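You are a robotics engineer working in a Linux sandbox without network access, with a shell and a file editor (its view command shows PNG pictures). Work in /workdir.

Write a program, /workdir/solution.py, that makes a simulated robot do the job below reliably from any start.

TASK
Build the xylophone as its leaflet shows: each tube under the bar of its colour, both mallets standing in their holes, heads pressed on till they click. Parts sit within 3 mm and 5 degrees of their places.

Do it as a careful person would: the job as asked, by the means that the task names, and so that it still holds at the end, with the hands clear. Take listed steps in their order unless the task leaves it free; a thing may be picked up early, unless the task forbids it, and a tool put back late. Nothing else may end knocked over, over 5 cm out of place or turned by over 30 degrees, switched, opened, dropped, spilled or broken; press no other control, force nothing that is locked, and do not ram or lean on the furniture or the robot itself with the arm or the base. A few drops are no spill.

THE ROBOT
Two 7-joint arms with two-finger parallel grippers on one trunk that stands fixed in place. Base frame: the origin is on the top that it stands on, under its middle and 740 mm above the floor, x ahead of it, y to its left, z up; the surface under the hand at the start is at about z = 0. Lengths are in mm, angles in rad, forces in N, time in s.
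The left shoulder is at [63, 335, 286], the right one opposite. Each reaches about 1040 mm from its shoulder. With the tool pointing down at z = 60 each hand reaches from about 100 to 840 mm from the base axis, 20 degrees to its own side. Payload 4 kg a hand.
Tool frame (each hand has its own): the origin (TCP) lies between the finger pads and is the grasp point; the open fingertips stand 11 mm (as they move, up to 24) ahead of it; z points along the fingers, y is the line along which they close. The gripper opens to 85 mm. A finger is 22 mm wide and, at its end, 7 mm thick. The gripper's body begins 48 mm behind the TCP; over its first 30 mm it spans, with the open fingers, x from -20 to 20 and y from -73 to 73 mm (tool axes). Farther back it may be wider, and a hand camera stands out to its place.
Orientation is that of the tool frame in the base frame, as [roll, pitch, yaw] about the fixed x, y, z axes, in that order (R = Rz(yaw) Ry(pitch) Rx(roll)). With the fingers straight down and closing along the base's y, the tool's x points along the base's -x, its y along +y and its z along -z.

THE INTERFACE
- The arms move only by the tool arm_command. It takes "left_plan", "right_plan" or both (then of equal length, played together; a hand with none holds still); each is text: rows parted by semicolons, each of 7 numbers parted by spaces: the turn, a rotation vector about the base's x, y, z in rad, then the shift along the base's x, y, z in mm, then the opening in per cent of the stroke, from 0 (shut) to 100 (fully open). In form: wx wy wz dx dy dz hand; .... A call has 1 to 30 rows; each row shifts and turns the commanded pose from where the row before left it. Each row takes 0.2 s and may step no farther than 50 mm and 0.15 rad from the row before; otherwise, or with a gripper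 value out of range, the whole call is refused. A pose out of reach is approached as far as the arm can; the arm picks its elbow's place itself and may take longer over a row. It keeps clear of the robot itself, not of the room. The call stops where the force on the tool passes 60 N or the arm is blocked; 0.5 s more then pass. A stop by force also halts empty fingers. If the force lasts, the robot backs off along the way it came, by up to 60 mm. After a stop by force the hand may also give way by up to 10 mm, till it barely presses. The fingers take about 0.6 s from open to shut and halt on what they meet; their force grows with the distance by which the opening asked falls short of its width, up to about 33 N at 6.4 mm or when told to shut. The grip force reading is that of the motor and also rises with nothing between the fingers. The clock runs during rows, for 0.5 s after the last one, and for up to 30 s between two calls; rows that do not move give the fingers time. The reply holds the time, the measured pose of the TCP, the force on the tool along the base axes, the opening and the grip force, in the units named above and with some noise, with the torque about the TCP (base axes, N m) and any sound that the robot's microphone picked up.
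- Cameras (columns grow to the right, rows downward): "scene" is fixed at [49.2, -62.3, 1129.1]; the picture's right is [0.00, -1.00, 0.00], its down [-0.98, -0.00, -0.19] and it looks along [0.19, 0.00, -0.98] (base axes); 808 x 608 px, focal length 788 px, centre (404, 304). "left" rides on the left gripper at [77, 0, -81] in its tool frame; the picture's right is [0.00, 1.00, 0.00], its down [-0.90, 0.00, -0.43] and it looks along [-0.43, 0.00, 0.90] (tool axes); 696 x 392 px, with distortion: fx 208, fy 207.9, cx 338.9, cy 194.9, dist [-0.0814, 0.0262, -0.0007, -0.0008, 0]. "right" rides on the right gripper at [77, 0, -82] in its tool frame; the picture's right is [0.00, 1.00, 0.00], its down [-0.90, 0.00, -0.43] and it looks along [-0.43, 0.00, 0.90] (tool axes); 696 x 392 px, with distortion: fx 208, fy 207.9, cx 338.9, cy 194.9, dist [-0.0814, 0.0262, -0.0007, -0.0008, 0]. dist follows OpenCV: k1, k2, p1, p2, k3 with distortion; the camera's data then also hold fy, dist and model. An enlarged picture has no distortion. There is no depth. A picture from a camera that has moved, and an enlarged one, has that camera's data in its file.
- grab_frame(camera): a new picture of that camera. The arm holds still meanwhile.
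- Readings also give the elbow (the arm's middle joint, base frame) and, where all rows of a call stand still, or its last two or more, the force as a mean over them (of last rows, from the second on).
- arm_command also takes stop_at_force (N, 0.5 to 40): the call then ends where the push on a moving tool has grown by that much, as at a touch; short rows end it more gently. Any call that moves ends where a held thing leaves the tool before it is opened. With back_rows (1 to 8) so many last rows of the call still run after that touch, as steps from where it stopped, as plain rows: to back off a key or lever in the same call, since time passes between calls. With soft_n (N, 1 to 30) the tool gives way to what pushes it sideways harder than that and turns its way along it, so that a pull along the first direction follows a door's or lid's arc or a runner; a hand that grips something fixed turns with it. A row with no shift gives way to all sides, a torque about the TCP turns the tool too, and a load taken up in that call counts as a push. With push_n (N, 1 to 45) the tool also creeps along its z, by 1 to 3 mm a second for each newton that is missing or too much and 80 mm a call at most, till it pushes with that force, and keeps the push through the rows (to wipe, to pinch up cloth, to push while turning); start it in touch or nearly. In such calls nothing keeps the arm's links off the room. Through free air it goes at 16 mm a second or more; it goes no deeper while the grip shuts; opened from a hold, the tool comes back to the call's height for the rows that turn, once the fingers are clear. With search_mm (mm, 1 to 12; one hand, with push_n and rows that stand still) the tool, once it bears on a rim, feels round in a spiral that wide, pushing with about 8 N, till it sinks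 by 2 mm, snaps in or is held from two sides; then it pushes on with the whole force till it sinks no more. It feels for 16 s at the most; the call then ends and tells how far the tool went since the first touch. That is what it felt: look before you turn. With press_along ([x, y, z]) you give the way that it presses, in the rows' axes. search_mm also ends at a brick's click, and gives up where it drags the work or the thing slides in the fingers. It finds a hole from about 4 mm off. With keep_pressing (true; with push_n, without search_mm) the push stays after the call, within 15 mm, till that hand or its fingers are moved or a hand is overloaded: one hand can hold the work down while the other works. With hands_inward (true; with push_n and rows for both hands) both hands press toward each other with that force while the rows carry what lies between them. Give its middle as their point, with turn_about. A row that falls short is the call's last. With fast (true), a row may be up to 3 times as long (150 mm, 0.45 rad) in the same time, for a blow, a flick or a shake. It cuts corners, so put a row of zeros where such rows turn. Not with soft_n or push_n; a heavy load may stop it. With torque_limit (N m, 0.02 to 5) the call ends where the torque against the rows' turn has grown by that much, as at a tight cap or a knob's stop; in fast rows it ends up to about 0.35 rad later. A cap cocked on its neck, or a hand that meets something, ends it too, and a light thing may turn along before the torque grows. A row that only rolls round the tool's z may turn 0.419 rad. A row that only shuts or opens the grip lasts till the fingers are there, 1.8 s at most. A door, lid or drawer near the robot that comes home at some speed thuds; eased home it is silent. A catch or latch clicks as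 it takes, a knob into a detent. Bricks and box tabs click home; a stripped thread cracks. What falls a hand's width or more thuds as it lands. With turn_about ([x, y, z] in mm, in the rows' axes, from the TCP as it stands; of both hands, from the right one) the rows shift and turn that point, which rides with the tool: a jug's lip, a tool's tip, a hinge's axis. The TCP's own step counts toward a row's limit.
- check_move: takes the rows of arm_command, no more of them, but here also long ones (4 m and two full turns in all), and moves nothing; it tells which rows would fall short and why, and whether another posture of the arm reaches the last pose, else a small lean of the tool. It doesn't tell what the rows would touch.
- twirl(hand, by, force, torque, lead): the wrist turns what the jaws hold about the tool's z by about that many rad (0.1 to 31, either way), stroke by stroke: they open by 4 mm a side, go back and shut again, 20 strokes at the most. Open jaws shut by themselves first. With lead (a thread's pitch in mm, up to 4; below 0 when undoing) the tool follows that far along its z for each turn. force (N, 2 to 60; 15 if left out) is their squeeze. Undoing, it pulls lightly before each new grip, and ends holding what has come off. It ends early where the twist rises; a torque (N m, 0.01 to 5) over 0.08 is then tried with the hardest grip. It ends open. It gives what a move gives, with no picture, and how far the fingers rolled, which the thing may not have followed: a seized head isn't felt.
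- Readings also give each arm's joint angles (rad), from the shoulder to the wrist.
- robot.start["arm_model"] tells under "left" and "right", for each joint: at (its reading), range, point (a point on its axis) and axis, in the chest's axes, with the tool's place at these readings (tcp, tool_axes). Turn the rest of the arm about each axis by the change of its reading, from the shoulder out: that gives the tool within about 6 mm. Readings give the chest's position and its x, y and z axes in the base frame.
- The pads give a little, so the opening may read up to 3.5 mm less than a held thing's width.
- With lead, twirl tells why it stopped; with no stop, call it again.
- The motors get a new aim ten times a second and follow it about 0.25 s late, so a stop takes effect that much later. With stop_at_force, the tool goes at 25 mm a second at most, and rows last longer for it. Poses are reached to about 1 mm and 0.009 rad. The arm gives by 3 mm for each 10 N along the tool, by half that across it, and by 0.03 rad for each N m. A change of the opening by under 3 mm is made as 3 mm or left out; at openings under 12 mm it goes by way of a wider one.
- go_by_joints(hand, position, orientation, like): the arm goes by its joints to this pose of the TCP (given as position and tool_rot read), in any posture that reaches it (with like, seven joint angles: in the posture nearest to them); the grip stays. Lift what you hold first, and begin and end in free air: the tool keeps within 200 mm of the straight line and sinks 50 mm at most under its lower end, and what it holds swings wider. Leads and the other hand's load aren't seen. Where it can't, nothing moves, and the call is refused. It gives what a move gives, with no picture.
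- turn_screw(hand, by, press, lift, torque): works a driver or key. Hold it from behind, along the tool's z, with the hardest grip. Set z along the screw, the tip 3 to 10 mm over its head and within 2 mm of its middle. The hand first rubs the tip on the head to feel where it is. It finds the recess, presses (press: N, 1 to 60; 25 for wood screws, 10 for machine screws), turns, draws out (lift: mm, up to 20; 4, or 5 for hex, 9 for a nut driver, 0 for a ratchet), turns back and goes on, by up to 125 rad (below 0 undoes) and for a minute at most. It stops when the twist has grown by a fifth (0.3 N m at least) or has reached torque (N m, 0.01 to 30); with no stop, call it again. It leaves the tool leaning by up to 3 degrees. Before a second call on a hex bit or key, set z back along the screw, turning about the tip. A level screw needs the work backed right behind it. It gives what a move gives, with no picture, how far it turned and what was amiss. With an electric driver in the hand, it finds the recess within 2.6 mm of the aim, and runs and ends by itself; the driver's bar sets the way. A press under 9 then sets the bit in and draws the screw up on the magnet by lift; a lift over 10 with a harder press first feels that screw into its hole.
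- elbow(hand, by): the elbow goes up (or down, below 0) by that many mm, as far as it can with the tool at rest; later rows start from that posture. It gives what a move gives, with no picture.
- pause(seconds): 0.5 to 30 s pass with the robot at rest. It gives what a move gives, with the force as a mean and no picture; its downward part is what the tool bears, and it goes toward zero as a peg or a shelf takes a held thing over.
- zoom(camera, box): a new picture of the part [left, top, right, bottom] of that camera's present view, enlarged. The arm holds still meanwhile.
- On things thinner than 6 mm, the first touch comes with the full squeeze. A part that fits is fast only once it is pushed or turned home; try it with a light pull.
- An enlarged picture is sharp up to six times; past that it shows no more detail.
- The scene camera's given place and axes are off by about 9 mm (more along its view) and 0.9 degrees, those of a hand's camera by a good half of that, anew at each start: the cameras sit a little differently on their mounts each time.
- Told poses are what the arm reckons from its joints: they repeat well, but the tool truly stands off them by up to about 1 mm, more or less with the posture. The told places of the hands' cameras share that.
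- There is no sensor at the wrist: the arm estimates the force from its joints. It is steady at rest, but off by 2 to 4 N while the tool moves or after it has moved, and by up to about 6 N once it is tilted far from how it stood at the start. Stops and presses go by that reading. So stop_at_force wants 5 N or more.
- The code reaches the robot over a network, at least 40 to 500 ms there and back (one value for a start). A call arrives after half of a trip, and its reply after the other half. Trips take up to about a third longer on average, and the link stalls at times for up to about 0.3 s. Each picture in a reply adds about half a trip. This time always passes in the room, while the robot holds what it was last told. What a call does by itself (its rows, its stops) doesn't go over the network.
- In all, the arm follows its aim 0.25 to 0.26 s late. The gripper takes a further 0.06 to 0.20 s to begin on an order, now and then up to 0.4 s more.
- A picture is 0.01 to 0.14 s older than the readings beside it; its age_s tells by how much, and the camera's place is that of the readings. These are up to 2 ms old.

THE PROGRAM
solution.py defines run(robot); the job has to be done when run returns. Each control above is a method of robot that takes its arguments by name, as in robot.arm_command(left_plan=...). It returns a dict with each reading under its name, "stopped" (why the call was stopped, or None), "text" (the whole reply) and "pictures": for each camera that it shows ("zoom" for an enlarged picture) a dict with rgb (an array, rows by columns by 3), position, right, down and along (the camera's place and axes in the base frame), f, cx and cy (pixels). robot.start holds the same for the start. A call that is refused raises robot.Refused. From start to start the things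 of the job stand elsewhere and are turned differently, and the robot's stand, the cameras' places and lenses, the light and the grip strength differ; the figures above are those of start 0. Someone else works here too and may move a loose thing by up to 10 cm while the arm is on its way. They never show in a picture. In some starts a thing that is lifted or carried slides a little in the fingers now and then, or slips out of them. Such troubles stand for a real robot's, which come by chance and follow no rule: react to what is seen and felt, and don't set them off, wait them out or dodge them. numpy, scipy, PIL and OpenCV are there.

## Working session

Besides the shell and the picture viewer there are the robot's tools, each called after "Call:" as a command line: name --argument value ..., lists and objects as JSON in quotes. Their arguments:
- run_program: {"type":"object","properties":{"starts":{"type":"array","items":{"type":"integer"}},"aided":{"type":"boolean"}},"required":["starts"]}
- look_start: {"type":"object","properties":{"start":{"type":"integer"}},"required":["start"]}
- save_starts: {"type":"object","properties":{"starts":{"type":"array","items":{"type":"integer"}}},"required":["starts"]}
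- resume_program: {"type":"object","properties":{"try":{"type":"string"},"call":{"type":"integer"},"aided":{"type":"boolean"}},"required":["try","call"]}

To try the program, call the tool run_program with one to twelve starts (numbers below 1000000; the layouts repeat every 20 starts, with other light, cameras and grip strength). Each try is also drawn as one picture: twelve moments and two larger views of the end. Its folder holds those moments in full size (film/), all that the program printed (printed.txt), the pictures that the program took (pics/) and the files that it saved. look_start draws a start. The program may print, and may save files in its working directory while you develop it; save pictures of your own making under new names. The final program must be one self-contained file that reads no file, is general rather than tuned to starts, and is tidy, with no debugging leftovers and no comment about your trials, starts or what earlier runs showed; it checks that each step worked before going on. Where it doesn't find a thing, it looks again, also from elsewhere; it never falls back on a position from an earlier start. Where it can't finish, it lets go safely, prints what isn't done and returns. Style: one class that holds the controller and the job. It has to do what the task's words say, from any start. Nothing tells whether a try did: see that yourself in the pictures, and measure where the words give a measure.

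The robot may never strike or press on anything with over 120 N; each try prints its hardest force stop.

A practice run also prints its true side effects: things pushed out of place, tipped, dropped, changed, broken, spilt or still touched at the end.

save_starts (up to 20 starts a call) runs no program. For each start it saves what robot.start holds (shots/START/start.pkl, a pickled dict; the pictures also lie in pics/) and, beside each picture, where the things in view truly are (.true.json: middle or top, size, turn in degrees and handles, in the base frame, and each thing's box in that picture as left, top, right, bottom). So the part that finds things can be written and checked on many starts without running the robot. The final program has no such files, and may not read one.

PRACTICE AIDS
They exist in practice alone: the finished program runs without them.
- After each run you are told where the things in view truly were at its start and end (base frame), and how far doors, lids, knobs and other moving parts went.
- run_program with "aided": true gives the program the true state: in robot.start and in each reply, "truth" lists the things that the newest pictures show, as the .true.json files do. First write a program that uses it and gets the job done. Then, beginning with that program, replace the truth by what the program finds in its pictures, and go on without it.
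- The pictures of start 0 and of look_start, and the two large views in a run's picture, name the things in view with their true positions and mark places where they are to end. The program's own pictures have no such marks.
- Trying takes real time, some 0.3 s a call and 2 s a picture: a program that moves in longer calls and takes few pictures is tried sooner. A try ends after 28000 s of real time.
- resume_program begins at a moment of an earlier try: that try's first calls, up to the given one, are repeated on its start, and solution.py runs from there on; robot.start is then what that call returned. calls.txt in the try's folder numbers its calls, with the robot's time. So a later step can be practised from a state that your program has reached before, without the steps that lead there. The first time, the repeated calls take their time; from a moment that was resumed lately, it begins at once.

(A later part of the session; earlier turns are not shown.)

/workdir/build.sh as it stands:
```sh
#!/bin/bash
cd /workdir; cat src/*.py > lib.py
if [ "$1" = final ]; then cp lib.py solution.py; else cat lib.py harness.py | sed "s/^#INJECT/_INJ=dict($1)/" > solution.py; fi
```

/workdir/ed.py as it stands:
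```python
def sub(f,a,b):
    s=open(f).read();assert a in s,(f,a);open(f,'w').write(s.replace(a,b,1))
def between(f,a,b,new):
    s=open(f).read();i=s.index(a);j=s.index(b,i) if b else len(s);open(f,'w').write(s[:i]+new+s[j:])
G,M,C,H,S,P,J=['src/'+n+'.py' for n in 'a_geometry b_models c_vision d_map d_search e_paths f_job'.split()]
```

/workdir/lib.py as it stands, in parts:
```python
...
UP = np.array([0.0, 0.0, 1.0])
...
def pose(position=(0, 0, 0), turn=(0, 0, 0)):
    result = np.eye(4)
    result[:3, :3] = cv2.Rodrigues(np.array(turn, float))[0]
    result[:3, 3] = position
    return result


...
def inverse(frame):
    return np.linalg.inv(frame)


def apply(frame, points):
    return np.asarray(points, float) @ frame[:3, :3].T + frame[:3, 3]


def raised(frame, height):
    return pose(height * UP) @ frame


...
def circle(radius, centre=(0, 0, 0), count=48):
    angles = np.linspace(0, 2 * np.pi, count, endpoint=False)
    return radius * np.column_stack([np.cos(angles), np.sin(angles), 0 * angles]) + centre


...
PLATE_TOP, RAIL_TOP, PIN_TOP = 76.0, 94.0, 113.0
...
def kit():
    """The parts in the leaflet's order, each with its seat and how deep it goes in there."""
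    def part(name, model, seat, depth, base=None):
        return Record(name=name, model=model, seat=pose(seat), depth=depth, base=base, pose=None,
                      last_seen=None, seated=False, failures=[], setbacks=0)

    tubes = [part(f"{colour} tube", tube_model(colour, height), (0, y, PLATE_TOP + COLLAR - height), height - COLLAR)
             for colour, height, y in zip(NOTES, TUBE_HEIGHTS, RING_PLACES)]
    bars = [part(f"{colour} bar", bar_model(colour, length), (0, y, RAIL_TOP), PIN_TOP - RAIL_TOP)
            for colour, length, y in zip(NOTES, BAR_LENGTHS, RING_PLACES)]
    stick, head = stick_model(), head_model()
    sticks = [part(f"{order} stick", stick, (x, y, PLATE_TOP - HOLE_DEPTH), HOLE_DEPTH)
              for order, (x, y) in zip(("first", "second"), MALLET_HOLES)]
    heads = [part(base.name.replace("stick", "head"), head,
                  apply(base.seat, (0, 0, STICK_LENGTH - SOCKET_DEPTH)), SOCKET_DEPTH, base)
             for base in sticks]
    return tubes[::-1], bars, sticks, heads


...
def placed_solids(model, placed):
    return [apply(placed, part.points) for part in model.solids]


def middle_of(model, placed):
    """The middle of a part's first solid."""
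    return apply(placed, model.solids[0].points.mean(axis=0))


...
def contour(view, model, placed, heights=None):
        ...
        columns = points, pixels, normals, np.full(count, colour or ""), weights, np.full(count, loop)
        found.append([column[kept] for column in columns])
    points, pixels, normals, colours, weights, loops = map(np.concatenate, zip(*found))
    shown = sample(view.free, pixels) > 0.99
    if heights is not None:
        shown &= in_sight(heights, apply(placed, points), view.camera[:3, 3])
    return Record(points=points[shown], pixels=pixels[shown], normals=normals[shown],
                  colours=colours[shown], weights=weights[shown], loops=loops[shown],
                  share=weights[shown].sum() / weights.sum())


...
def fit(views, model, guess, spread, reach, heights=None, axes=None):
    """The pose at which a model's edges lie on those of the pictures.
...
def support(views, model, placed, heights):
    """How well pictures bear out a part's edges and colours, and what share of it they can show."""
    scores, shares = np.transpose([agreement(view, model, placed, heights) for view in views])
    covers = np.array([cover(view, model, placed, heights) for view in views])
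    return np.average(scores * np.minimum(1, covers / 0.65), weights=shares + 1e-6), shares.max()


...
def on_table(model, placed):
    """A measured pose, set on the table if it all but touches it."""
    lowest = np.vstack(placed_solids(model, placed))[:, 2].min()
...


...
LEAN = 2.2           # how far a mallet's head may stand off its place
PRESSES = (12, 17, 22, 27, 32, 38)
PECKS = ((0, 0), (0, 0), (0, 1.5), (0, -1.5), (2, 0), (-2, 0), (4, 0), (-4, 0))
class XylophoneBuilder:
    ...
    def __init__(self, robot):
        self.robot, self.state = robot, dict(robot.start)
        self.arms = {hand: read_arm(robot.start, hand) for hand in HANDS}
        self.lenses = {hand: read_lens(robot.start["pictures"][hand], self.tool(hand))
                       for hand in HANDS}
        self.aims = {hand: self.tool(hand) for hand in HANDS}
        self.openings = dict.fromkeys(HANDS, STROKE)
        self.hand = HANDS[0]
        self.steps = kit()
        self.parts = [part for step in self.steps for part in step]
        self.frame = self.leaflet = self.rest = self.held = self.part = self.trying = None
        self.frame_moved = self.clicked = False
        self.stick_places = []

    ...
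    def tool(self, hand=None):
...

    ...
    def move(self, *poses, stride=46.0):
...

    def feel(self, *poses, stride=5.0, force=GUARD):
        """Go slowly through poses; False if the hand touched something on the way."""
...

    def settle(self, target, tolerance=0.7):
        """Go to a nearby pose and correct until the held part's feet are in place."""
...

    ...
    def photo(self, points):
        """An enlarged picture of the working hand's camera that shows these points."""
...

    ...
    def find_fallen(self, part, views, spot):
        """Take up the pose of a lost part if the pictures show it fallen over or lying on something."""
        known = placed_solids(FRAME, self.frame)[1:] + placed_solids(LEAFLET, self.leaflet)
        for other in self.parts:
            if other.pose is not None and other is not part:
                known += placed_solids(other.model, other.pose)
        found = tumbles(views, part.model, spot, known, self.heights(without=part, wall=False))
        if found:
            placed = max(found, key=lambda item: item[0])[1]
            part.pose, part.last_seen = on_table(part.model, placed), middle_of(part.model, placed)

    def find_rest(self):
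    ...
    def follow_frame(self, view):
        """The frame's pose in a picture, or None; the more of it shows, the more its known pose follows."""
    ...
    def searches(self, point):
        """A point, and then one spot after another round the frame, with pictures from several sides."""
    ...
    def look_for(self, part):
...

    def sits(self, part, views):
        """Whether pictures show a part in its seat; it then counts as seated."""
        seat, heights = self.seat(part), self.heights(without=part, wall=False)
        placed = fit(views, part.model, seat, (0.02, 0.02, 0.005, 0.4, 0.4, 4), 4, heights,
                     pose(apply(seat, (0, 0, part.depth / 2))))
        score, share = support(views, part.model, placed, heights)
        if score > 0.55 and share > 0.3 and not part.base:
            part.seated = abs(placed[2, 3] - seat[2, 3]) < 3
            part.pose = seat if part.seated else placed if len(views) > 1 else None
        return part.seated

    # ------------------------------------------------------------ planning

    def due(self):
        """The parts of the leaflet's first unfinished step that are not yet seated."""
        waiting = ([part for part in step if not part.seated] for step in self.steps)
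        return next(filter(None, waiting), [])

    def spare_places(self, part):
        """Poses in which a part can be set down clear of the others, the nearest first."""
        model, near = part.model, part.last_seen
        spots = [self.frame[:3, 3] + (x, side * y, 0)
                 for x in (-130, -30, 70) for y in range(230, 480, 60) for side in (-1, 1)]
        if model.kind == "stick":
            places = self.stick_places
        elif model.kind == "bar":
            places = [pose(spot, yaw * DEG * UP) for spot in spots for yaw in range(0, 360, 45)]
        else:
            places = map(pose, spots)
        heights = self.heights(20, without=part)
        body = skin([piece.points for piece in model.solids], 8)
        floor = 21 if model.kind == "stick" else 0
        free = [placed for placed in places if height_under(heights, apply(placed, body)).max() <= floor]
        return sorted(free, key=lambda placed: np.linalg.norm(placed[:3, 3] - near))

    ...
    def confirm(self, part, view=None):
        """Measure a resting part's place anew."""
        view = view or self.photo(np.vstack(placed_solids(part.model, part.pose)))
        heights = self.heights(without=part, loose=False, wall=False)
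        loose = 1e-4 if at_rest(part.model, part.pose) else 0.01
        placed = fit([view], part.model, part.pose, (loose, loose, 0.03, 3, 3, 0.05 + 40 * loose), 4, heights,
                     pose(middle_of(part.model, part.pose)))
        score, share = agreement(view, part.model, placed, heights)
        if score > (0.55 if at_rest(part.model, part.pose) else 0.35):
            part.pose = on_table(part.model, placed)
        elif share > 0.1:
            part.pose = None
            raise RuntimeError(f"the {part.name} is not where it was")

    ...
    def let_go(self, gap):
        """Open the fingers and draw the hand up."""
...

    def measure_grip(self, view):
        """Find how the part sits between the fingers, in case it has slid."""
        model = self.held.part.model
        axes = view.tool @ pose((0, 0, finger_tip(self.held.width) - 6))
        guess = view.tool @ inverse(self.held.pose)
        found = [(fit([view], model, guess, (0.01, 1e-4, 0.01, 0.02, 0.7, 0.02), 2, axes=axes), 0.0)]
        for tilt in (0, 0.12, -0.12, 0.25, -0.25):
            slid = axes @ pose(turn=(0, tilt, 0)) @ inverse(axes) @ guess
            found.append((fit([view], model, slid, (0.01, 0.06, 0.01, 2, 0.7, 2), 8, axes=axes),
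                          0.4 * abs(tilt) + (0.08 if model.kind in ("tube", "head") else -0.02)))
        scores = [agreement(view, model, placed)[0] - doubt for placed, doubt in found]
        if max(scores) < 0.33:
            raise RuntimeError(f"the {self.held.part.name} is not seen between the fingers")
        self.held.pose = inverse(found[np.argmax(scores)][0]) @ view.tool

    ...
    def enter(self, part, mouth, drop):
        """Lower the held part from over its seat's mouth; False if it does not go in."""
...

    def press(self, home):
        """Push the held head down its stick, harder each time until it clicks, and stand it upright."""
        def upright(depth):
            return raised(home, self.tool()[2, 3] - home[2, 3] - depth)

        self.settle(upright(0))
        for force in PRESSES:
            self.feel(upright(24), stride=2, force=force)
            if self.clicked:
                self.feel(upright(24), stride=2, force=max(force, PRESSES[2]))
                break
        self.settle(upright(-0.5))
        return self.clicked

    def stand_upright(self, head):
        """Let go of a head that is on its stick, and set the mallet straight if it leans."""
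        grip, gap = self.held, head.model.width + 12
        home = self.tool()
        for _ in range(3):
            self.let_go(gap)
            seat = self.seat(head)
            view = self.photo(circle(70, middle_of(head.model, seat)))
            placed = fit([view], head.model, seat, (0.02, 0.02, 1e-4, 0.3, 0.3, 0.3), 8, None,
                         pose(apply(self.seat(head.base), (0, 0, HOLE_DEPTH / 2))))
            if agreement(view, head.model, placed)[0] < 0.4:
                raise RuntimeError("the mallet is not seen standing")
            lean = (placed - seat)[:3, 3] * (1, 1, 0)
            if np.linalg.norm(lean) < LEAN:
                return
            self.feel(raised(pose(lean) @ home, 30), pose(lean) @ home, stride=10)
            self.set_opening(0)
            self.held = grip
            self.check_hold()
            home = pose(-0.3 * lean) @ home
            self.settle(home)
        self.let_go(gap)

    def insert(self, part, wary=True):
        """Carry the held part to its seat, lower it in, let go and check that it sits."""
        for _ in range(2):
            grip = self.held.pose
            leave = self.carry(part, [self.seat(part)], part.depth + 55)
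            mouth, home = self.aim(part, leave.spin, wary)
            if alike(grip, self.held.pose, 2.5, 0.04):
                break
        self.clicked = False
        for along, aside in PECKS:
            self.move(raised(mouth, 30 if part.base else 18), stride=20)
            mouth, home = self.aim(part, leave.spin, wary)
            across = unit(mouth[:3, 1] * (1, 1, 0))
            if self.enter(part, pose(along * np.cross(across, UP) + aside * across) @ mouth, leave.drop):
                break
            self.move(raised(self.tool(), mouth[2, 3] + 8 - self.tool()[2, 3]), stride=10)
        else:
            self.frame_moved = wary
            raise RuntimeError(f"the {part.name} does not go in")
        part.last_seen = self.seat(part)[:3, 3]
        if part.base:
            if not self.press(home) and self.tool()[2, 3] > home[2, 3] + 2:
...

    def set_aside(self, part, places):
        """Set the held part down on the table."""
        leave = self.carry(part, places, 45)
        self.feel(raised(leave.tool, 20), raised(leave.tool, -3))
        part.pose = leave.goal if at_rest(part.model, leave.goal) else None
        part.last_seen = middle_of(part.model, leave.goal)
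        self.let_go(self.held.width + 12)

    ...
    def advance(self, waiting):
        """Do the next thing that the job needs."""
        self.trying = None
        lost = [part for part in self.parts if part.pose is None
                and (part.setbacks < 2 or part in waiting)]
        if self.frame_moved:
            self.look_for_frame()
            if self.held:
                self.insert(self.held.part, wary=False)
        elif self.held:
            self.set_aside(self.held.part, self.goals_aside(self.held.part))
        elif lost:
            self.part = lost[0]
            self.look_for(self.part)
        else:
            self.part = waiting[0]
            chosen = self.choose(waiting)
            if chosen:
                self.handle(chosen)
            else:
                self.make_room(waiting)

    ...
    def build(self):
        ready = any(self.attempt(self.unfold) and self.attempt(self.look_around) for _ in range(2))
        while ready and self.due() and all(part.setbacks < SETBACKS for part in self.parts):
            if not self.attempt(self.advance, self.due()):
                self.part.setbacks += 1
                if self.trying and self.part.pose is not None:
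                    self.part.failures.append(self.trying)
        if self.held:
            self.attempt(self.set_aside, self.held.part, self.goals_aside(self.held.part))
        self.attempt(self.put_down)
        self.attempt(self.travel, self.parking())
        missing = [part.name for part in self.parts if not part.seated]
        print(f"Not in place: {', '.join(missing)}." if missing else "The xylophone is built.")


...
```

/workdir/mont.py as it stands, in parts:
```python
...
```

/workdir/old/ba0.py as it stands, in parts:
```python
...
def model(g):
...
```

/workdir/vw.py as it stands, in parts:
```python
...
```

```bash
cd /workdir && grep -A22 "> enter first stick\|> enter second stick" runs/017_start213/log.txt | grep -v "> find_parts\|> plan\|< plan" | sed 's/  */ /g; s/, / /g' | cut -c1-170; grep "fit confirm bar\|TRUE yellow-dot\|find_fallen" runs/017_start210/log.txt | awk '$1>365 && $1<720' | sed 's/  */ /g; s/, / /g' | cut -c1-150 | head -30
```

```text
 694.8 > enter first stick <424.2 -137.4 186.2|-45 74> 0
 694.8 #383 arm r 2 [424.2 -137.6 190.7] F [1.0 -1.2 0.4] gap 6.8 q -0.3 1.1 -0.6 1.3 -0.4 1.6 -0.8 
 696.5 #384 arm r 6 {'stop_at_force': 8.0} [424.3 -137.3 179.0] F [0.9 -1.5 1.1] gap 6.8 q -0.3 1.2 -0.6 1.3 -0.4 1.6 -0.8 
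 698.4 #385 arm r 8 {'stop_at_force': 12.0} [424.2 -137.6 141.4] F [1.6 -0.7 -0.3] gap 6.8 q -0.3 1.2 -0.6 1.3 -0.4 1.6 -0.8 
 700.7 < enter True
 700.7 > let_go 13.00
 700.7 #386 arm r 1 [424.1 -137.6 141.6] F [1.6 -0.7 -0.2] gap 12.8 q -0.3 1.2 -0.6 1.3 -0.4 1.6 -0.8 
 701.7 #387 arm r 4 [424.0 -137.3 166.5] F [2.2 -0.7 0.5] gap 12.8 q -0.3 1.2 -0.6 1.3 -0.4 1.6 -0.8 
 703.2 #388 arm r 4 [424.4 -137.4 236.1] F [1.3 -0.3 -0.9] gap 12.8 q -0.4 1.1 -0.6 1.3 -0.5 1.7 -0.9 
 704.7 TRUE mallet stick [410.0 -125.0 116.0] 35.0 0
 704.7 fit follow_frame frame view107 at [378.6 -8.4 -0.1] d [ 0. -0. 0.] [ 0.1 -0. -0.1] agree 0.31 0.02
 704.7 > sits first stick [view107]
 704.7 fit sits stick view107 at [ 410.3 -123.4 30.3] d [ 0. -0.004 0. ] [ 0.1 0. -0.7] agree 0.83 0.30
 704.7 < sits False
 704.7 !! insert RuntimeError('the first stick does not sit')
 704.7 > look_for first stick
 704.7 #390 arm r 1 [424.4 -137.5 235.7] F [1.2 -0.2 -0.9] gap 85.2 q -0.4 1.1 -0.6 1.3 -0.5 1.7 -0.9 
 706.7 > travel <440.0 -105.3 260.3|30 0>
 706.7 #392 arm r 17 [439.6 -105.0 261.0] F [0.5 0.5 -0.2] gap 85.2 q 0.0 0.5 -0.8 1.6 0.3 1.3 -0.3 
 711.1 > travel <381.3 -103.9 260.3|145 0>
 711.1 #395 arm r 21 [381.9 -103.2 261.0] F [0.1 -0.1 0.4] gap 85.2 q -0.2 0.6 -1.4 1.7 0.6 1.4 1.3 
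 716.5 > travel <414.3 -158.1 260.3|-83 0>
 716.5 #398 arm r 30 [405.8 -142.8 261.6] F [0.6 0.4 -0.1] gap 85.2 q 0.0 0.3 -0.6 1.7 0.2 1.2 -1.1 
--
 749.2 > enter second stick <356.4 -140.9 186.3|-60 74> 0
 749.2 #415 arm r 2 [355.8 -140.6 190.6] F [1.6 -0.5 0.5] gap 6.8 q -0.4 0.9 -0.4 1.8 -0.7 1.4 -0.5 
 750.9 #416 arm r 6 {'stop_at_force': 8.0} [356.2 -140.5 178.3] F [1.6 -0.6 0.6] gap 6.8 q -0.4 1.0 -0.4 1.8 -0.7 1.3 -0.5 
 752.8 #417 arm r 8 {'stop_at_force': 12.0} [355.9 -141.2 141.8] F [0.8 -0.9 0.3] gap 6.8 q -0.4 1.0 -0.4 1.8 -0.7 1.3 -0.5 
 755.0 < enter True
 755.0 > let_go 13.00
 755.0 #418 arm r 1 [356.4 -141.3 142.0] F [0.5 -0.6 0.0] gap 12.8 q -0.4 1.0 -0.4 1.8 -0.7 1.3 -0.5 
 756.6 #419 arm r 4 [355.9 -141.4 167.1] F [1.4 -0.5 -1.6] gap 12.8 q -0.4 1.0 -0.4 1.8 -0.7 1.3 -0.5 
 758.1 #420 arm r 4 [356.1 -141.8 237.0] F [0.7 -0.5 0.1] gap 12.8 q -0.5 0.8 -0.4 1.8 -0.7 1.4 -0.6 
 759.6 TRUE mallet stick [346.0 -125.0 116.0] 41.0 0
 759.6 fit follow_frame frame view116 at [378.5 -8.4 0. ] d [0. 0. 0.] [0. 0. 0.] agree 0.00 0.00
 759.6 > sits second stick [view116]
 759.6 fit sits stick view116 at [ 346.2 -123.4 30.3] d [-0. 0.004 0. ] [-0.1 -0. -0.7] agree 0.75 0.30
 759.6 < sits False
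 759.6 !! insert RuntimeError('the second stick does not sit')
 759.6 > look_for second stick
 759.6 #422 arm r 1 [356.1 -141.8 236.7] F [0.7 -0.5 0.1] gap 85.2 q -0.5 0.8 -0.4 1.8 -0.7 1.4 -0.6 
 761.7 > travel <374.2 -102.5 260.3|36 0>
 761.7 #424 arm r 21 [374.3 -102.5 260.9] F [0.4 -0.2 -0.4] gap 85.2 q 0.1 0.3 -0.6 1.7 0.2 1.2 -0.2 
 767.0 > travel <315.7 -106.5 260.3|150 0>
 767.0 #427 arm r 21 [315.0 -106.6 261.2] F [1.6 0.4 0.3] gap 85.2 q -0.2 0.3 -1.2 1.9 0.3 1.2 1.5 
 772.4 > travel <353.5 -157.5 260.3|-78 0>
 772.4 #430 arm r 30 [339.6 -140.9 261.5] F [0.3 0.9 0.3] gap 85.2 q 0.1 0.2 -0.6 1.9 0.1 1.1 -0.8 
 375.5 TRUE yellow-dot bar [294.0 60.0 113.0] 90.0 170
 389.6 > find_fallen yellow bar [view61,view62,view63] [366.9 40.1 0. ]
 425.5 fit confirm bar view64 at [285.6 62.1 119.1] d [-0.001 0.002 -0. ] [ 1.4 -1.6 -0.1] agree 0.58 1.00
 427.9 fit confirm bar view65 at [285. 63.6 119.3] d [-0. 0.005 -0.007] [-0.6 1.5 0.1] agree 0.22 1.00
 450.2 > find_fallen yellow bar [view66,view67,view68] [285.043 60.134 114.47 ]
 487.9 fit confirm bar view69 at [271.6 58.1 115.4] d [-0. 0.001 0. ] [ 0.2 -0.4 -0.1] agree 0.76 0.67
 490.4 fit confirm bar view70 at [274.7 58.7 115.3] d [0.001 0.005 0. ] [ 3.2 0.5 -0.1] agree 0.57 0.62
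 492.7 fit confirm bar view71 at [275. 58.8 115.2] d [-0.001 0.004 -0.001] [ 0.2 0.2 -0.1] agree 0.06 0.62
 514.6 > find_fallen yellow bar [view72,view73,view74] [272.461 58.617 109.555]
 550.8 fit confirm bar view75 at [249.3 53.7 110.8] d [-0.004 0.002 0.045] [-0.1 -0.6 0.1] agree 0.46 1.00
 553.1 fit confirm bar view76 at [248.8 54.1 110.8] d [-0. 0. 0.02] [-0.5 0.4 -0. ] agree 0.29 0.85
 574.4 > find_fallen yellow bar [view77,view78,view79] [251.171 58.529 106.847]
 599.3 fit confirm bar view80 at [265. 61.8 88.5] d [ 0.002 -0. 0.009] [0.2 0.3 0. ] agree 0.57 0.76
 601.4 fit confirm bar view81 at [265.7 61.4 88.5] d [0. 0.001 0.004] [ 0.7 -0.4 -0. ] agree 0.04 0.81
 623.6 > find_fallen yellow bar [view82,view83,view84] [260.274 60.929 84.631]
 655.9 fit confirm bar view85 at [292.7 58.2 118.9] d [-0. 0.001 -0.001] [-0.6 -0.1 -0. ] agree 0.88 0.68
 658.2 fit confirm bar view86 at [292.7 58.3 118.8] d [-0.006 0.005 -0.001] [ 0. 0.2 -0.1] agree 0.64 0.66
 660.5 fit confirm bar view87 at [292.6 60.3 118.8] d [-0.019 -0.002 -0.025] [-0.1 2. 0. ] agree 0.76 0.61
 691.3 TRUE yellow-dot bar [248.0 283.0 6.0] 0.0 0
 715.0 fit confirm bar view92 at [397.6 230.9 -0. ] d [-0. -0. -0.001] [ 0.4 -0.2 -0. ] agree 0.98 1.00
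 717.1 fit confirm bar view93 at [397.5 231. -0. ] d [-0. -0. 0.001] [-0.2 0.1 -0. ] agree 1.00 0.88
```

```bash
cd /workdir && f(){ awk -v a=$2 -v b=$3 '$1>=a && $1<=b' runs/017_start$1/log.txt | grep -v "> find_parts\|> sits\|< sits\|$4" | sed 's/  */ /g; s/, / /g' | cut -c1-${6:-190} | head -$5; echo; }; f 201 292 520 "measure_grip\|fit sits\|follow_frame\|> travel" 90 250
```

```text
 295.2 < find_parts [red tube,second head,first head]
 295.2 #148 arm l 6 [464.3 -207.7 116.6] F [0.0 0.3 -0.4] gap 50.0 q 0.8 1.1 -0.6 0.7 0.5 1.4 -0.1 
 298.0 fit confirm tube view40 at [ 463.7 -207.8 0. ] d [ 0. -0. -0.004] [-0.3 0.2 0. ] agree 0.98 0.99
 298.0 #150 arm l 7 {'stop_at_force': 8.0} [464.1 -208.2 86.6] F [0.3 0.0 1.7] gap 50.0 q 0.8 1.1 -0.6 0.8 0.5 1.3 -0.1 
 300.2 fit confirm tube view41 at [ 463.5 -207.6 0. ] d [ 0. -0. -0.001] [-0.2 0.2 0. ] agree 0.99 0.97
 300.2 #152 arm l 1 [464.1 -208.3 86.9] F [0.3 -0.3 1.9] gap 29.2 q 0.8 1.1 -0.6 0.8 0.5 1.3 -0.1 
 302.2 #153 arm l 4 [463.9 -208.7 127.2] F [0.1 0.7 -1.9] gap 29.2 q 0.8 1.1 -0.6 0.7 0.5 1.4 -0.1 
 303.6 < take {hand=left take={tool=<464.0 -207.9 86.7|-60 0> width=30.00 gap=50.00 room=0.00 cost=0.74} leave={tool=<378.4 95.7 99.7|-59 0> goal=<378.4 95.7 13.0|0 57> drop=4 cost=0.49} cost=1.23}
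 303.6 > insert red tube
 303.6 #155 arm l 13 [378.7 94.5 217.4] F [0.0 -0.2 0.1] gap 29.2 q 0.1 0.4 -0.8 1.8 0.3 1.1 0.1 
 307.4 TRUE red resonator tube [379.0 94.0 168.0] -99.0 1
 307.4 #157 arm l 3 [380.5 94.3 180.9] F [-0.6 0.7 -1.0] gap 29.2 q 0.1 0.5 -0.7 1.8 0.4 1.0 0.0 
 309.1 TRUE red resonator tube [380.0 94.0 132.0] -100.0 0
 309.1 > enter red tube <380.1 94.3 162.3|-59 0> 4
 309.1 #159 arm l 2 [380.5 94.3 166.2] F [-0.7 0.3 0.7] gap 29.2 q 0.1 0.5 -0.7 1.9 0.4 0.9 0.0 
 310.8 #160 arm l 6 {'stop_at_force': 8.0} [379.9 94.2 156.0] F [-2.6 0.3 1.0] gap 29.2 q 0.1 0.5 -0.7 1.9 0.4 0.9 0.0 
 312.6 #161 arm l 11 {'stop_at_force': 12.0} [379.9 94.2 103.5] F [-3.7 1.4 1.2] gap 28.8 q 0.2 0.6 -0.6 1.9 0.5 0.8 -0.1 
 315.4 < enter True
 315.4 > let_go 36.00
 315.4 #162 arm l 1 [381.1 94.4 103.3] F [-0.5 0.8 -0.8] gap 36.0 q 0.2 0.6 -0.6 1.9 0.5 0.8 -0.1 
 316.7 #163 arm l 4 [381.6 94.6 128.7] F [-0.5 0.2 -2.3] gap 36.0 q 0.2 0.5 -0.7 1.9 0.4 0.8 -0.0 
 318.1 #164 arm l 4 [381.4 94.4 199.1] F [-0.4 0.6 -1.5] gap 36.0 q 0.1 0.4 -0.7 1.8 0.3 1.0 0.1 
 319.5 TRUE red resonator tube [379.0 95.0 51.0] -103.0 0
 319.5 TRUE orange resonator tube [379.0 53.0 55.0] -175.0 0
 319.5 TRUE yellow resonator tube [379.0 12.0 59.0] -21.0 0
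 319.5 > choose [blue tube]
 319.5 > plan blue tube
 319.5 > plan blue tube
 319.5 > plan blue tube
 319.5 > make_room [blue tube]
 319.5 > plan_drag blue tube
 319.5 > plan_drag blue tube
 319.5 !! make_room RuntimeError('there is no grip on the blue tube')
 319.5 > look_for blue tube
 319.5 #166 arm l 1 [381.3 94.3 198.7] F [-0.4 0.5 -1.4] gap 84.8 q 0.1 0.4 -0.7 1.8 0.3 1.0 0.1 
 321.6 #168 arm l 17 [231.0 -205.6 192.1] F [0.9 -0.4 -3.7] gap 84.8 q 0.6 0.5 -0.7 2.0 0.4 0.1 -0.1 
 326.0 #171 arm l 24 [250.8 -227.0 202.8] F [-0.7 0.2 -2.4] gap 84.8 q 1.2 0.5 -0.0 1.5 -0.2 0.7 -1.7 
 331.7 #174 arm l 30 [245.3 -261.2 215.7] F [-0.2 -0.2 -0.9] gap 84.8 q 0.7 0.9 -1.0 1.2 0.5 1.2 1.4 
 338.6 #175 arm l 5 [245.0 -264.4 217.4] F [-0.3 0.1 -0.5] gap 84.8 q 0.7 1.0 -1.1 1.1 0.6 1.2 1.8 
 340.2 < find_parts [second stick,first stick,first head]
 340.2 > find_fallen blue tube [view45,view46,view47] [ 222.087 -326.649 -5.202]
 340.2 > choose [blue tube]
 340.2 > plan blue tube
 340.2 > plan blue tube
 340.2 > plan blue tube
 340.2 > make_room [blue tube]
 340.2 > plan_drag blue tube
 340.2 > plan_drag blue tube
 340.2 !! make_room RuntimeError('there is no grip on the blue tube')
 340.2 > look_for blue tube
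 340.2 #177 arm l 1 [245.0 -264.4 217.5] F [-0.3 0.1 -0.6] gap 84.8 q 0.7 1.0 -1.1 1.1 0.6 1.2 1.8 
 345.7 #179 arm l 19 [233.6 -207.0 196.3] F [-0.2 -0.6 -3.9] gap 84.8 q 0.6 0.5 -0.6 2.0 0.0 0.1 0.2 
 350.5 #182 arm l 19 [251.2 -228.6 206.4] F [-0.3 -0.5 -2.4] gap 84.8 q 1.3 0.5 0.2 1.5 -0.4 0.8 -1.6 
 355.2 #185 arm l 30 [246.4 -261.3 219.3] F [0.2 0.5 0.6] gap 84.8 q 0.8 0.8 -0.7 1.2 0.3 1.1 1.6 
 362.1 #186 arm l 5 [245.4 -264.9 220.5] F [0.5 -0.1 -1.0] gap 84.8 q 0.7 0.9 -0.8 1.1 0.3 1.2 1.9 
 363.7 < find_parts [first stick,second stick,first head]
 363.7 > find_fallen blue tube [view48,view49,view50] [ 222.99 -327.901 -1.217]
 363.7 > choose [blue tube]
 363.7 > plan blue tube
 363.7 > plan blue tube
 363.7 > plan blue tube
 363.7 > make_room [blue tube]
 363.7 > plan_drag blue tube
 363.7 > plan_drag blue tube
 363.7 !! make_room RuntimeError('there is no grip on the blue tube')
 363.7 > look_for blue tube
 363.7 #188 arm l 1 [245.4 -264.9 220.6] F [0.6 0.0 -1.1] gap 84.8 q 0.7 0.9 -0.8 1.1 0.3 1.2 1.9 
 368.4 #190 arm l 19 [233.6 -205.8 197.5] F [-0.3 -0.9 -2.1] gap 84.8 q 0.7 0.5 -0.6 2.0 -0.3 0.1 0.5 
 373.2 #193 arm l 21 [251.6 -227.8 208.2] F [-0.4 1.1 -2.1] gap 84.8 q 1.4 0.6 0.4 1.5 -0.5 0.8 -1.5 
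 378.3 #196 arm l 30 [245.9 -262.4 221.4] F [-1.2 -0.1 -0.9] gap 84.8 q 0.8 0.8 -0.6 1.1 0.1 1.1 1.9 
 385.3 #197 arm l 3 [246.0 -263.3 222.0] F [-0.1 -0.4 0.1] gap 84.8 q 0.8 0.8 -0.6 1.1 0.1 1.2 2.1 
 386.5 < find_parts [second stick,first stick,first head]
 386.5 > find_fallen blue tube [view51,view52,view53] [ 223.801 -327.441 0.161]
 386.5 > choose [blue tube]
 386.5 > plan blue tube
 386.5 < plan {hand=right take={tool=<211.1 -286.2 25.0|-70 52> width=30.00 gap=50.00 room=0.00 cost=0.88} leave={tool=<260.0 -359.4 49.8|0 40> goal=<249.2 -359.4 0.0|0 57> drop=0 cost=0.00} cost=2.88}
 386.5 < choose blue tube
 386.5 > take blue tube
 386.5 > plan blue tube
 386.5 < plan {hand=right take={tool=<211.1 -286.2 25.0|-70 52> width=30.00 gap=50.00 room=0.00 cost=0.88} leave={tool=<260.0 -359.4 49.8|0 40> goal=<249.2 -359.4 0.0|0 57> drop=0 cost=0.00} cost=2.88}
 386.5 #200 arm l 30 [338.3 461.1 346.4] F [0.0 -1.4 0.1] gap 84.8 q -0.3 0.1 0.2 1.7 -0.0 1.5 0.7 
 423.5 #201 arm l 17 [150.7 650.5 400.2] F [-0.5 -0.2 -2.0] gap 84.8 q -0.7 0.0 0.7 1.5 -0.0 1.6 0.0 
 427.5 #203 arm r 21 [211.1 -285.6 144.9] F [0.5 1.5 1.2] gap 85.2 q -1.6 -0.6 -2.7 2.4 0.4 1.0 -2.7 
 432.5 < find_parts [second stick]
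 432.5 fit confirm tube view54 at [ 224. -333.5 16.5] d [-0. -0. -0.006] [-3.5 0.3 -0. ] agree 0.77 1.00
 432.5 #205 arm r 6 [207.4 -285.6 54.4] F [-0.9 1.0 2.5] gap 50.0 q -1.5 -1.0 -2.5 2.4 0.2 0.6 -2.5 
 434.9 fit confirm tube view55 at [ 224.8 -332.7 16.5] d [-0.002 -0.001 0.006] [ 0.9 0.8 -0. ] agree 0.59 1.00
 434.9 #207 arm r 7 {'stop_at_force': 8.0} [208.4 -285.2 24.8] F [-0.9 1.6 2.1] gap 50.0 q -1.5 -1.1 -2.5 2.4 0.1 0.6 -2.5 
 437.1 fit confirm tube view56 at [ 225.3 -332.9 16.4] d [0. 0. 0.003] [ 0.4 -0.2 -0.2] agree 0.65 0.94
 437.1 #209 arm r 1 [208.3 -285.2 25.0] F [-0.8 1.4 2.4] gap 24.4 q -1.5 -1.1 -2.5 2.4 0.1 0.6 -2.5 
```

```bash
cd /workdir && f(){ awk -v a=$2 -v b=$3 '$1>=a && $1<=b' runs/017_start$1/log.txt | grep -v "> find_parts\|> sits\|< sits\|$4" | sed 's/  */ /g; s/, / /g' | cut -c1-${6:-190} | head -$5; echo; }; f 201 438 560 "measure_grip\|fit sits\|follow_frame\|> travel\|> plan\|#" 30 250; python vw.py 017_start201 51 52 54 56
```

```text
 438.5 > let_go 50.00
 442.5 !! take RuntimeError('the blue tube slipped out')
 442.5 > look_for blue tube
 449.7 TRUE blue resonator tube [214.0 -315.0 14.0] -151.0 85
 463.5 < find_parts [first head]
 463.5 > find_fallen blue tube [view57,view58,view59] [ 208.3 -285.2 0. ]
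 463.5 > choose [blue tube]
 463.5 < plan {hand=right take={tool=<225.1 -344.3 23.4|108 60> width=30.00 gap=50.00 room=0.00 cost=0.58} leave={tool=<385.7 -75.9 98.1|-29 25> goal=<379.6 -72.4 46.0|0 57> drop=15 cost=1.87} cost=3.07}
 463.5 < choose blue tube
 463.5 > take blue tube
 463.5 < plan {hand=right take={tool=<225.1 -344.3 23.4|108 60> width=30.00 gap=50.00 room=0.00 cost=0.58} leave={tool=<385.7 -75.9 98.1|-29 25> goal=<379.6 -72.4 46.0|0 57> drop=15 cost=1.87} cost=3.07}
 463.5 check right hand would fall short: row 11 12 13 14 15 (row 11: joint 1 7 at its end (1 is at the shoulder); short by 2.0 mm and 0.087 rad; another posture of the arm reaches the last pose)
 470.3 > go_by_joints <225.1 -344.3 268.0|108 60>
 482.1 < find_parts [first head]
 482.1 fit confirm tube view60 at [ 210.1 -294.4 12.1] d [0. 0. 0.008] [ 1.7 1.2 -0. ] agree 0.97 1.00
 484.4 fit confirm tube view61 at [ 208.8 -294.4 11.3] d [-0.011 -0.005 0.008] [-1.3 0. -0.8] agree 0.95 1.00
 486.6 fit confirm tube view62 at [ 208.6 -294.9 11.6] d [-0.003 -0.002 0. ] [-0.3 -0.5 -0.4] agree 0.94 0.97
 489.9 < take {hand=right take={tool=<227.2 -342.9 23.4|108 60> width=30.00 gap=50.00 room=0.00 cost=0.58} leave={tool=<385.7 -75.9 98.1|-29 25> goal=<379.6 -72.4 46.0|0 57> drop=15 cost=1.87} cost=3.07}
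 489.9 > insert blue tube
 498.0 TRUE blue resonator tube [380.0 -72.0 151.0] 131.0 1
 499.8 TRUE blue resonator tube [380.0 -73.0 116.0] 130.0 1
 499.8 > enter blue tube <385.6 -76.0 129.8|-29 24> 15
 504.1 < enter True
 504.1 > let_go 36.00
 508.4 TRUE blue resonator tube [378.0 -74.0 67.0] 135.0 0
 508.4 > choose [red bar,orange bar,yellow bar,green bar,blue bar]
 508.4 < plan {hand=right take={tool=<214.9 33.8 26.9|90 0> width=28.00 gap=48.00 room=0.00 cost=0.01} leave={tool=<377.1 94.9 120.9|0 0> goal=<377.1 94.9 94.0|0 57> drop=0 cost=0.07} cost=0.08}
 508.4 < choose red bar
 508.4 > take red bar
 508.4 < plan {hand=right take={tool=<214.9 33.8 26.9|90 0> width=28.00 gap=48.00 room=0.00 cost=0.01} leave={tool=<377.1 94.9 120.9|0 0> goal=<377.1 94.9 94.0|0 57> drop=0 cost=0.07} cost=0.08}
```

View /workdir/v/a.jpg

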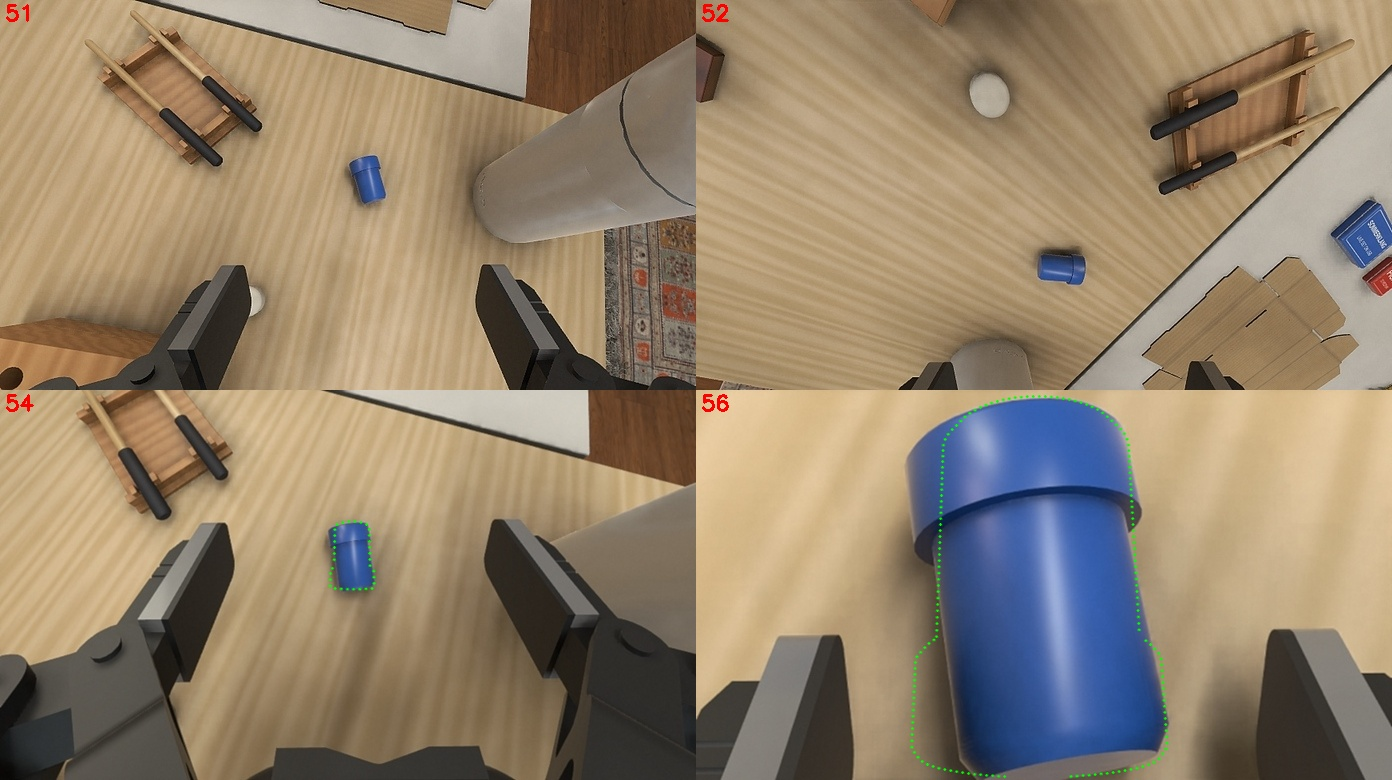

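```bash
cd /workdir && for s in 201:red:508:660 219:orange:320:385; do IFS=: read n c a b <<< $s; awk -v a=$a -v b=$b '$1>=a && $1<=b' runs/017_start$n/log.txt | grep "TRUE $c-dot\|find_fallen\|< find_parts\|fit confirm\|!! take\|!! insert\|> take" | sed 's/  */ /g; s/, / /g' | cut -c1-150 | head -22; echo; done
```

```text
 508.4 > take red bar
 517.0 < find_parts [red bar]
 519.0 fit confirm bar view67 at [215.5 33.3 -0. ] d [ 0. -0. -0.] [ 0.1 -0. 0. ] agree 0.97 0.87
 521.3 fit confirm bar view68 at [215.2 33. 0. ] d [ 0. 0. -0.] [-0.3 -0.2 0. ] agree 0.97 0.73
 528.8 !! insert RuntimeError('the red bar slipped out')
 532.9 TRUE red-dot bar [294.0 51.0 71.0] 112.0 133
 548.1 < find_parts [orange bar,blue bar,green bar,yellow bar,second head]
 548.1 > find_fallen red bar [view69,view70,view71] [323.5 74.1 0. ]
 548.1 > take red bar
 562.6 < find_parts [first head,orange bar]
 562.6 fit confirm bar view72 at [298.5 49.8 68.4] d [-0.001 0.007 -0.005] [-1.2 -1.8 -0.1] agree 0.56 1.00
 565.0 fit confirm bar view73 at [298.9 49.2 68. ] d [ 0.001 -0.001 0.001] [ 0.4 -0.6 -0. ] agree 0.49 0.64
 567.2 fit confirm bar view74 at [299.6 49.5 67.8] d [-0.001 0.002 0.003] [ 0.6 0.3 -0.4] agree 0.40 0.62
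 574.0 TRUE red-dot bar [376.0 95.0 176.0] 90.0 179
 575.8 TRUE red-dot bar [380.0 96.0 138.0] 90.0 179
 580.3 TRUE red-dot bar [379.0 96.0 101.0] 90.0 179
 584.5 TRUE red-dot bar [379.0 96.0 100.0] 90.0 180
 584.5 !! insert RuntimeError('the red bar does not sit')
 605.2 > take orange bar
 651.5 < find_parts [green bar,orange bar,blue bar]
 653.8 fit confirm bar view83 at [393.7 172.6 0. ] d [-0. 0. 0.003] [0.6 0. 0. ] agree 0.99 0.90
 656.1 fit confirm bar view84 at [393.6 172.7 0. ] d [-0. 0. 0.] [-0.1 0.1 0. ] agree 0.99 0.81

 325.9 !! insert RuntimeError('the orange bar slipped out')
 330.0 TRUE orange-dot bar [471.0 77.0 67.0] -87.0 136
 343.9 < find_parts [green bar,red bar,blue bar,first head]
 343.9 > find_fallen orange bar [view52,view53,view54] [339. 75.2 0. ]
 343.9 > take orange bar
 359.7 < find_parts [red bar,green bar,blue bar,second head]
 359.7 fit confirm bar view55 at [465.4 76.9 62.1] d [ 0. 0. -0.001] [-0.9 -0.9 0.2] agree 0.68 1.00
 362.4 fit confirm bar view56 at [465.5 76.6 62.2] d [-0.001 0.005 0. ] [ 0.1 -0.3 0.3] agree 0.64 0.90
 364.6 fit confirm bar view57 at [465.5 76.5 62.3] d [-0. 0.001 -0.002] [ 0.1 -0.1 -0. ] agree 0.48 0.61
 370.7 TRUE orange-dot bar [378.0 53.0 176.0] -89.0 177
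 372.5 TRUE orange-dot bar [377.0 53.0 138.0] -90.0 177
 377.1 TRUE orange-dot bar [377.0 53.0 101.0] -90.0 177
 381.7 TRUE orange-dot bar [377.0 52.0 100.0] -90.0 180
 381.7 !! insert RuntimeError('the orange bar does not sit')
```

```bash
cd /workdir && cp -r src old/src_017 && cat > p6.py <<'EOF'
from ed import *
# --- close looks: height free by 1 mm
sub(J,'''        placed = fit([view], part.model, part.pose, (loose, loose, 0.03, 3, 3, 0.05 + 40 * loose), 4, heights,
                     pose(middle_of(part.model, part.pose)))''','''        placed = fit([view], part.model, part.pose, (loose, loose, 0.03, 3, 3, 1), 4, heights,
                     pose(middle_of(part.model, part.pose)))''')
sub(J,'''            part.pose = on_table(part.model, placed)
        elif share > 0.1:''','''            part.pose, part.last_seen = on_table(part.model, placed), middle_of(part.model, placed)
        elif share > 0.1:''')
sub(J,'''            placed = max(found, key=lambda item: item[0])[1]
            part.pose, part.last_seen = on_table(part.model, placed), middle_of(part.model, placed)
''','''            part.pose = on_table(part.model, max(found, key=lambda item: item[0])[1])
''')
sub(J,'''        model, near = part.model, part.last_seen
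''','''        model, near = part.model, middle_of(part.model, part.pose)
''')
# --- the grip on a head is measured without tilts
between(J,'''        for tilt in (0, 0.12, -0.12, 0.25, -0.25):''','''        scores = [agreement''','''        if model.kind == "head":
            slides, spread = [(shift, 0) for shift in (0, 3, -3)], (0.01, 0.01, 0.01, 2, 0.7, 2)
        else:
            slides = [(0, tilt) for tilt in (0, 0.12, -0.12, 0.25, -0.25)]
            spread = (0.01, 0.06, 0.01, 2, 0.7, 2)
        for shift, tilt in slides:
            slid = axes @ pose((shift, 0, 0), (0, tilt, 0)) @ inverse(axes) @ guess
            doubt = 0.4 * abs(tilt) + 0.02 * abs(shift) + (0.08 if model.kind in ("tube", "head") else -0.02)
            found.append((fit([view], model, slid, spread, 4 if shift else 8, axes=axes), doubt))
''')
# --- pressing
sub(J,"PRESSES = (12, 17, 22, 27, 32, 38)","PRESSES = (12, 17, 22, 27)")
between(J,"    def press(self, home):","    def stand_upright",'''    def press(self, home):
        """Push the held head down its stick, harder each time; False if it does not go home."""
        def upright(depth):
            return raised(home, self.tool()[2, 3] - home[2, 3] - depth)

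        self.clicked = False
        self.settle(upright(0))
        for force in PRESSES:
            self.feel(upright(force + 6), stride=2, force=force)
            if self.clicked or self.tool()[2, 3] < home[2, 3] - 5:
                break
        if self.clicked:
            self.feel(upright(24), stride=2, force=max(force, PRESSES[2]))
        if abs(self.tool()[2, 3] - home[2, 3]) > (5 if self.clicked else 2):
            return False
        self.settle(upright(-0.5))
        return True

''')
between(J,"            seat = self.seat(head)\n            view = self.photo(circle(70, middle_of(head.model, seat)))","            if np.linalg.norm(lean) < LEAN:",'''            self.check_seat(head)
            lean = (head.pose - self.seat(head))[:3, 3] * (1, 1, 0)
''')
sub(J,'''        self.clicked = False
        for along, aside in PECKS:''','''        for along, aside in PECKS:''')
between(J,"            if self.enter(part, pose(along","    def set_aside",'''            offset = pose(along * np.cross(across, UP) + aside * across)
            if self.enter(part, offset @ mouth, leave.drop) and (not part.base or self.press(home)):
                break
            self.move(raised(self.tool(), mouth[2, 3] + 8 - self.tool()[2, 3]), stride=10)
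        else:
            self.frame_moved = wary
            raise RuntimeError(f"the {part.name} does not go in")
        if part.base:
            self.stand_upright(part)
        else:
            self.let_go(part.model.width + 6)
            self.check_seat(part)

    def check_seat(self, part):
        """Look at a part that has just been let go in its seat."""
        part.pose, part.last_seen = self.seat(part), self.seat(part)[:3, 3]
        view = self.photo(np.vstack([circle(70, middle_of(part.model, part.pose)),
                                     *placed_solids(part.model, part.pose)]))
        self.follow_frame(view)
        part.pose, part.seated = None, False
        if not self.sits(part, [view]):
            raise RuntimeError(f"the {part.name} does not sit")

''')
between(J,"    def sits(self, part, views):","    # ------------------------------------------------------------ planning",'''    def sits(self, part, views):
        """Whether pictures show a part in its seat; it then counts as seated."""
        seat, heights = self.seat(part), self.heights(without=part, wall=False)
        standing = part.base or part
        placed = fit(views, part.model, seat, (0.02, 0.02, 0.005, 0.4, 0.4, 4), 8 if part.base else 4,
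                     heights, pose(apply(self.seat(standing), (0, 0, standing.depth / 2))))
        score, share = support(views, part.model, placed, heights)
        if score > (0.4 if part.base else 0.55) and share > 0.2:
            part.seated = abs(placed[2, 3] - seat[2, 3]) < 3
            if part.seated or len(views) > 1:
                part.pose = seat if part.seated and not part.base else placed
        return part.seated

    def review(self):
        """Look the finished work over; a part that is not seen in its seat counts as lost."""
        _, views = next(self.searches(self.frame[:3, 3] + PIN_TOP * UP))
        for part in chain(*self.steps[1:]):
            known, part.seated = part.pose, False
            if not any(self.sits(part, [view]) for view in views):
                part.pose, part.last_seen = None, middle_of(part.model, known)
        self.reviewed = not self.due()

''')
sub(J,"        self.frame_moved = self.clicked = False","        self.frame_moved = self.clicked = self.reviewed = False")
sub(J,'''            self.look_for(self.part)
        else:''','''            self.look_for(self.part)
        elif not waiting:
            self.review()
        else:''')
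sub(J,"        while ready and self.due() and all(","        while ready and not self.reviewed and all(")
# --- bars from the far end first
sub(M,"    return tubes[::-1], bars, sticks, heads","    return tubes[::-1], bars[::-1], sticks, heads")
sub(C,"share=weights[shown].sum() / weights.sum())","share=weights[shown].sum() / (weights.sum() + 1e-9))")
EOF
python p6.py && ./build.sh && python vw.py 017_start207 106 99 big raw
```

```text
(no output)
```

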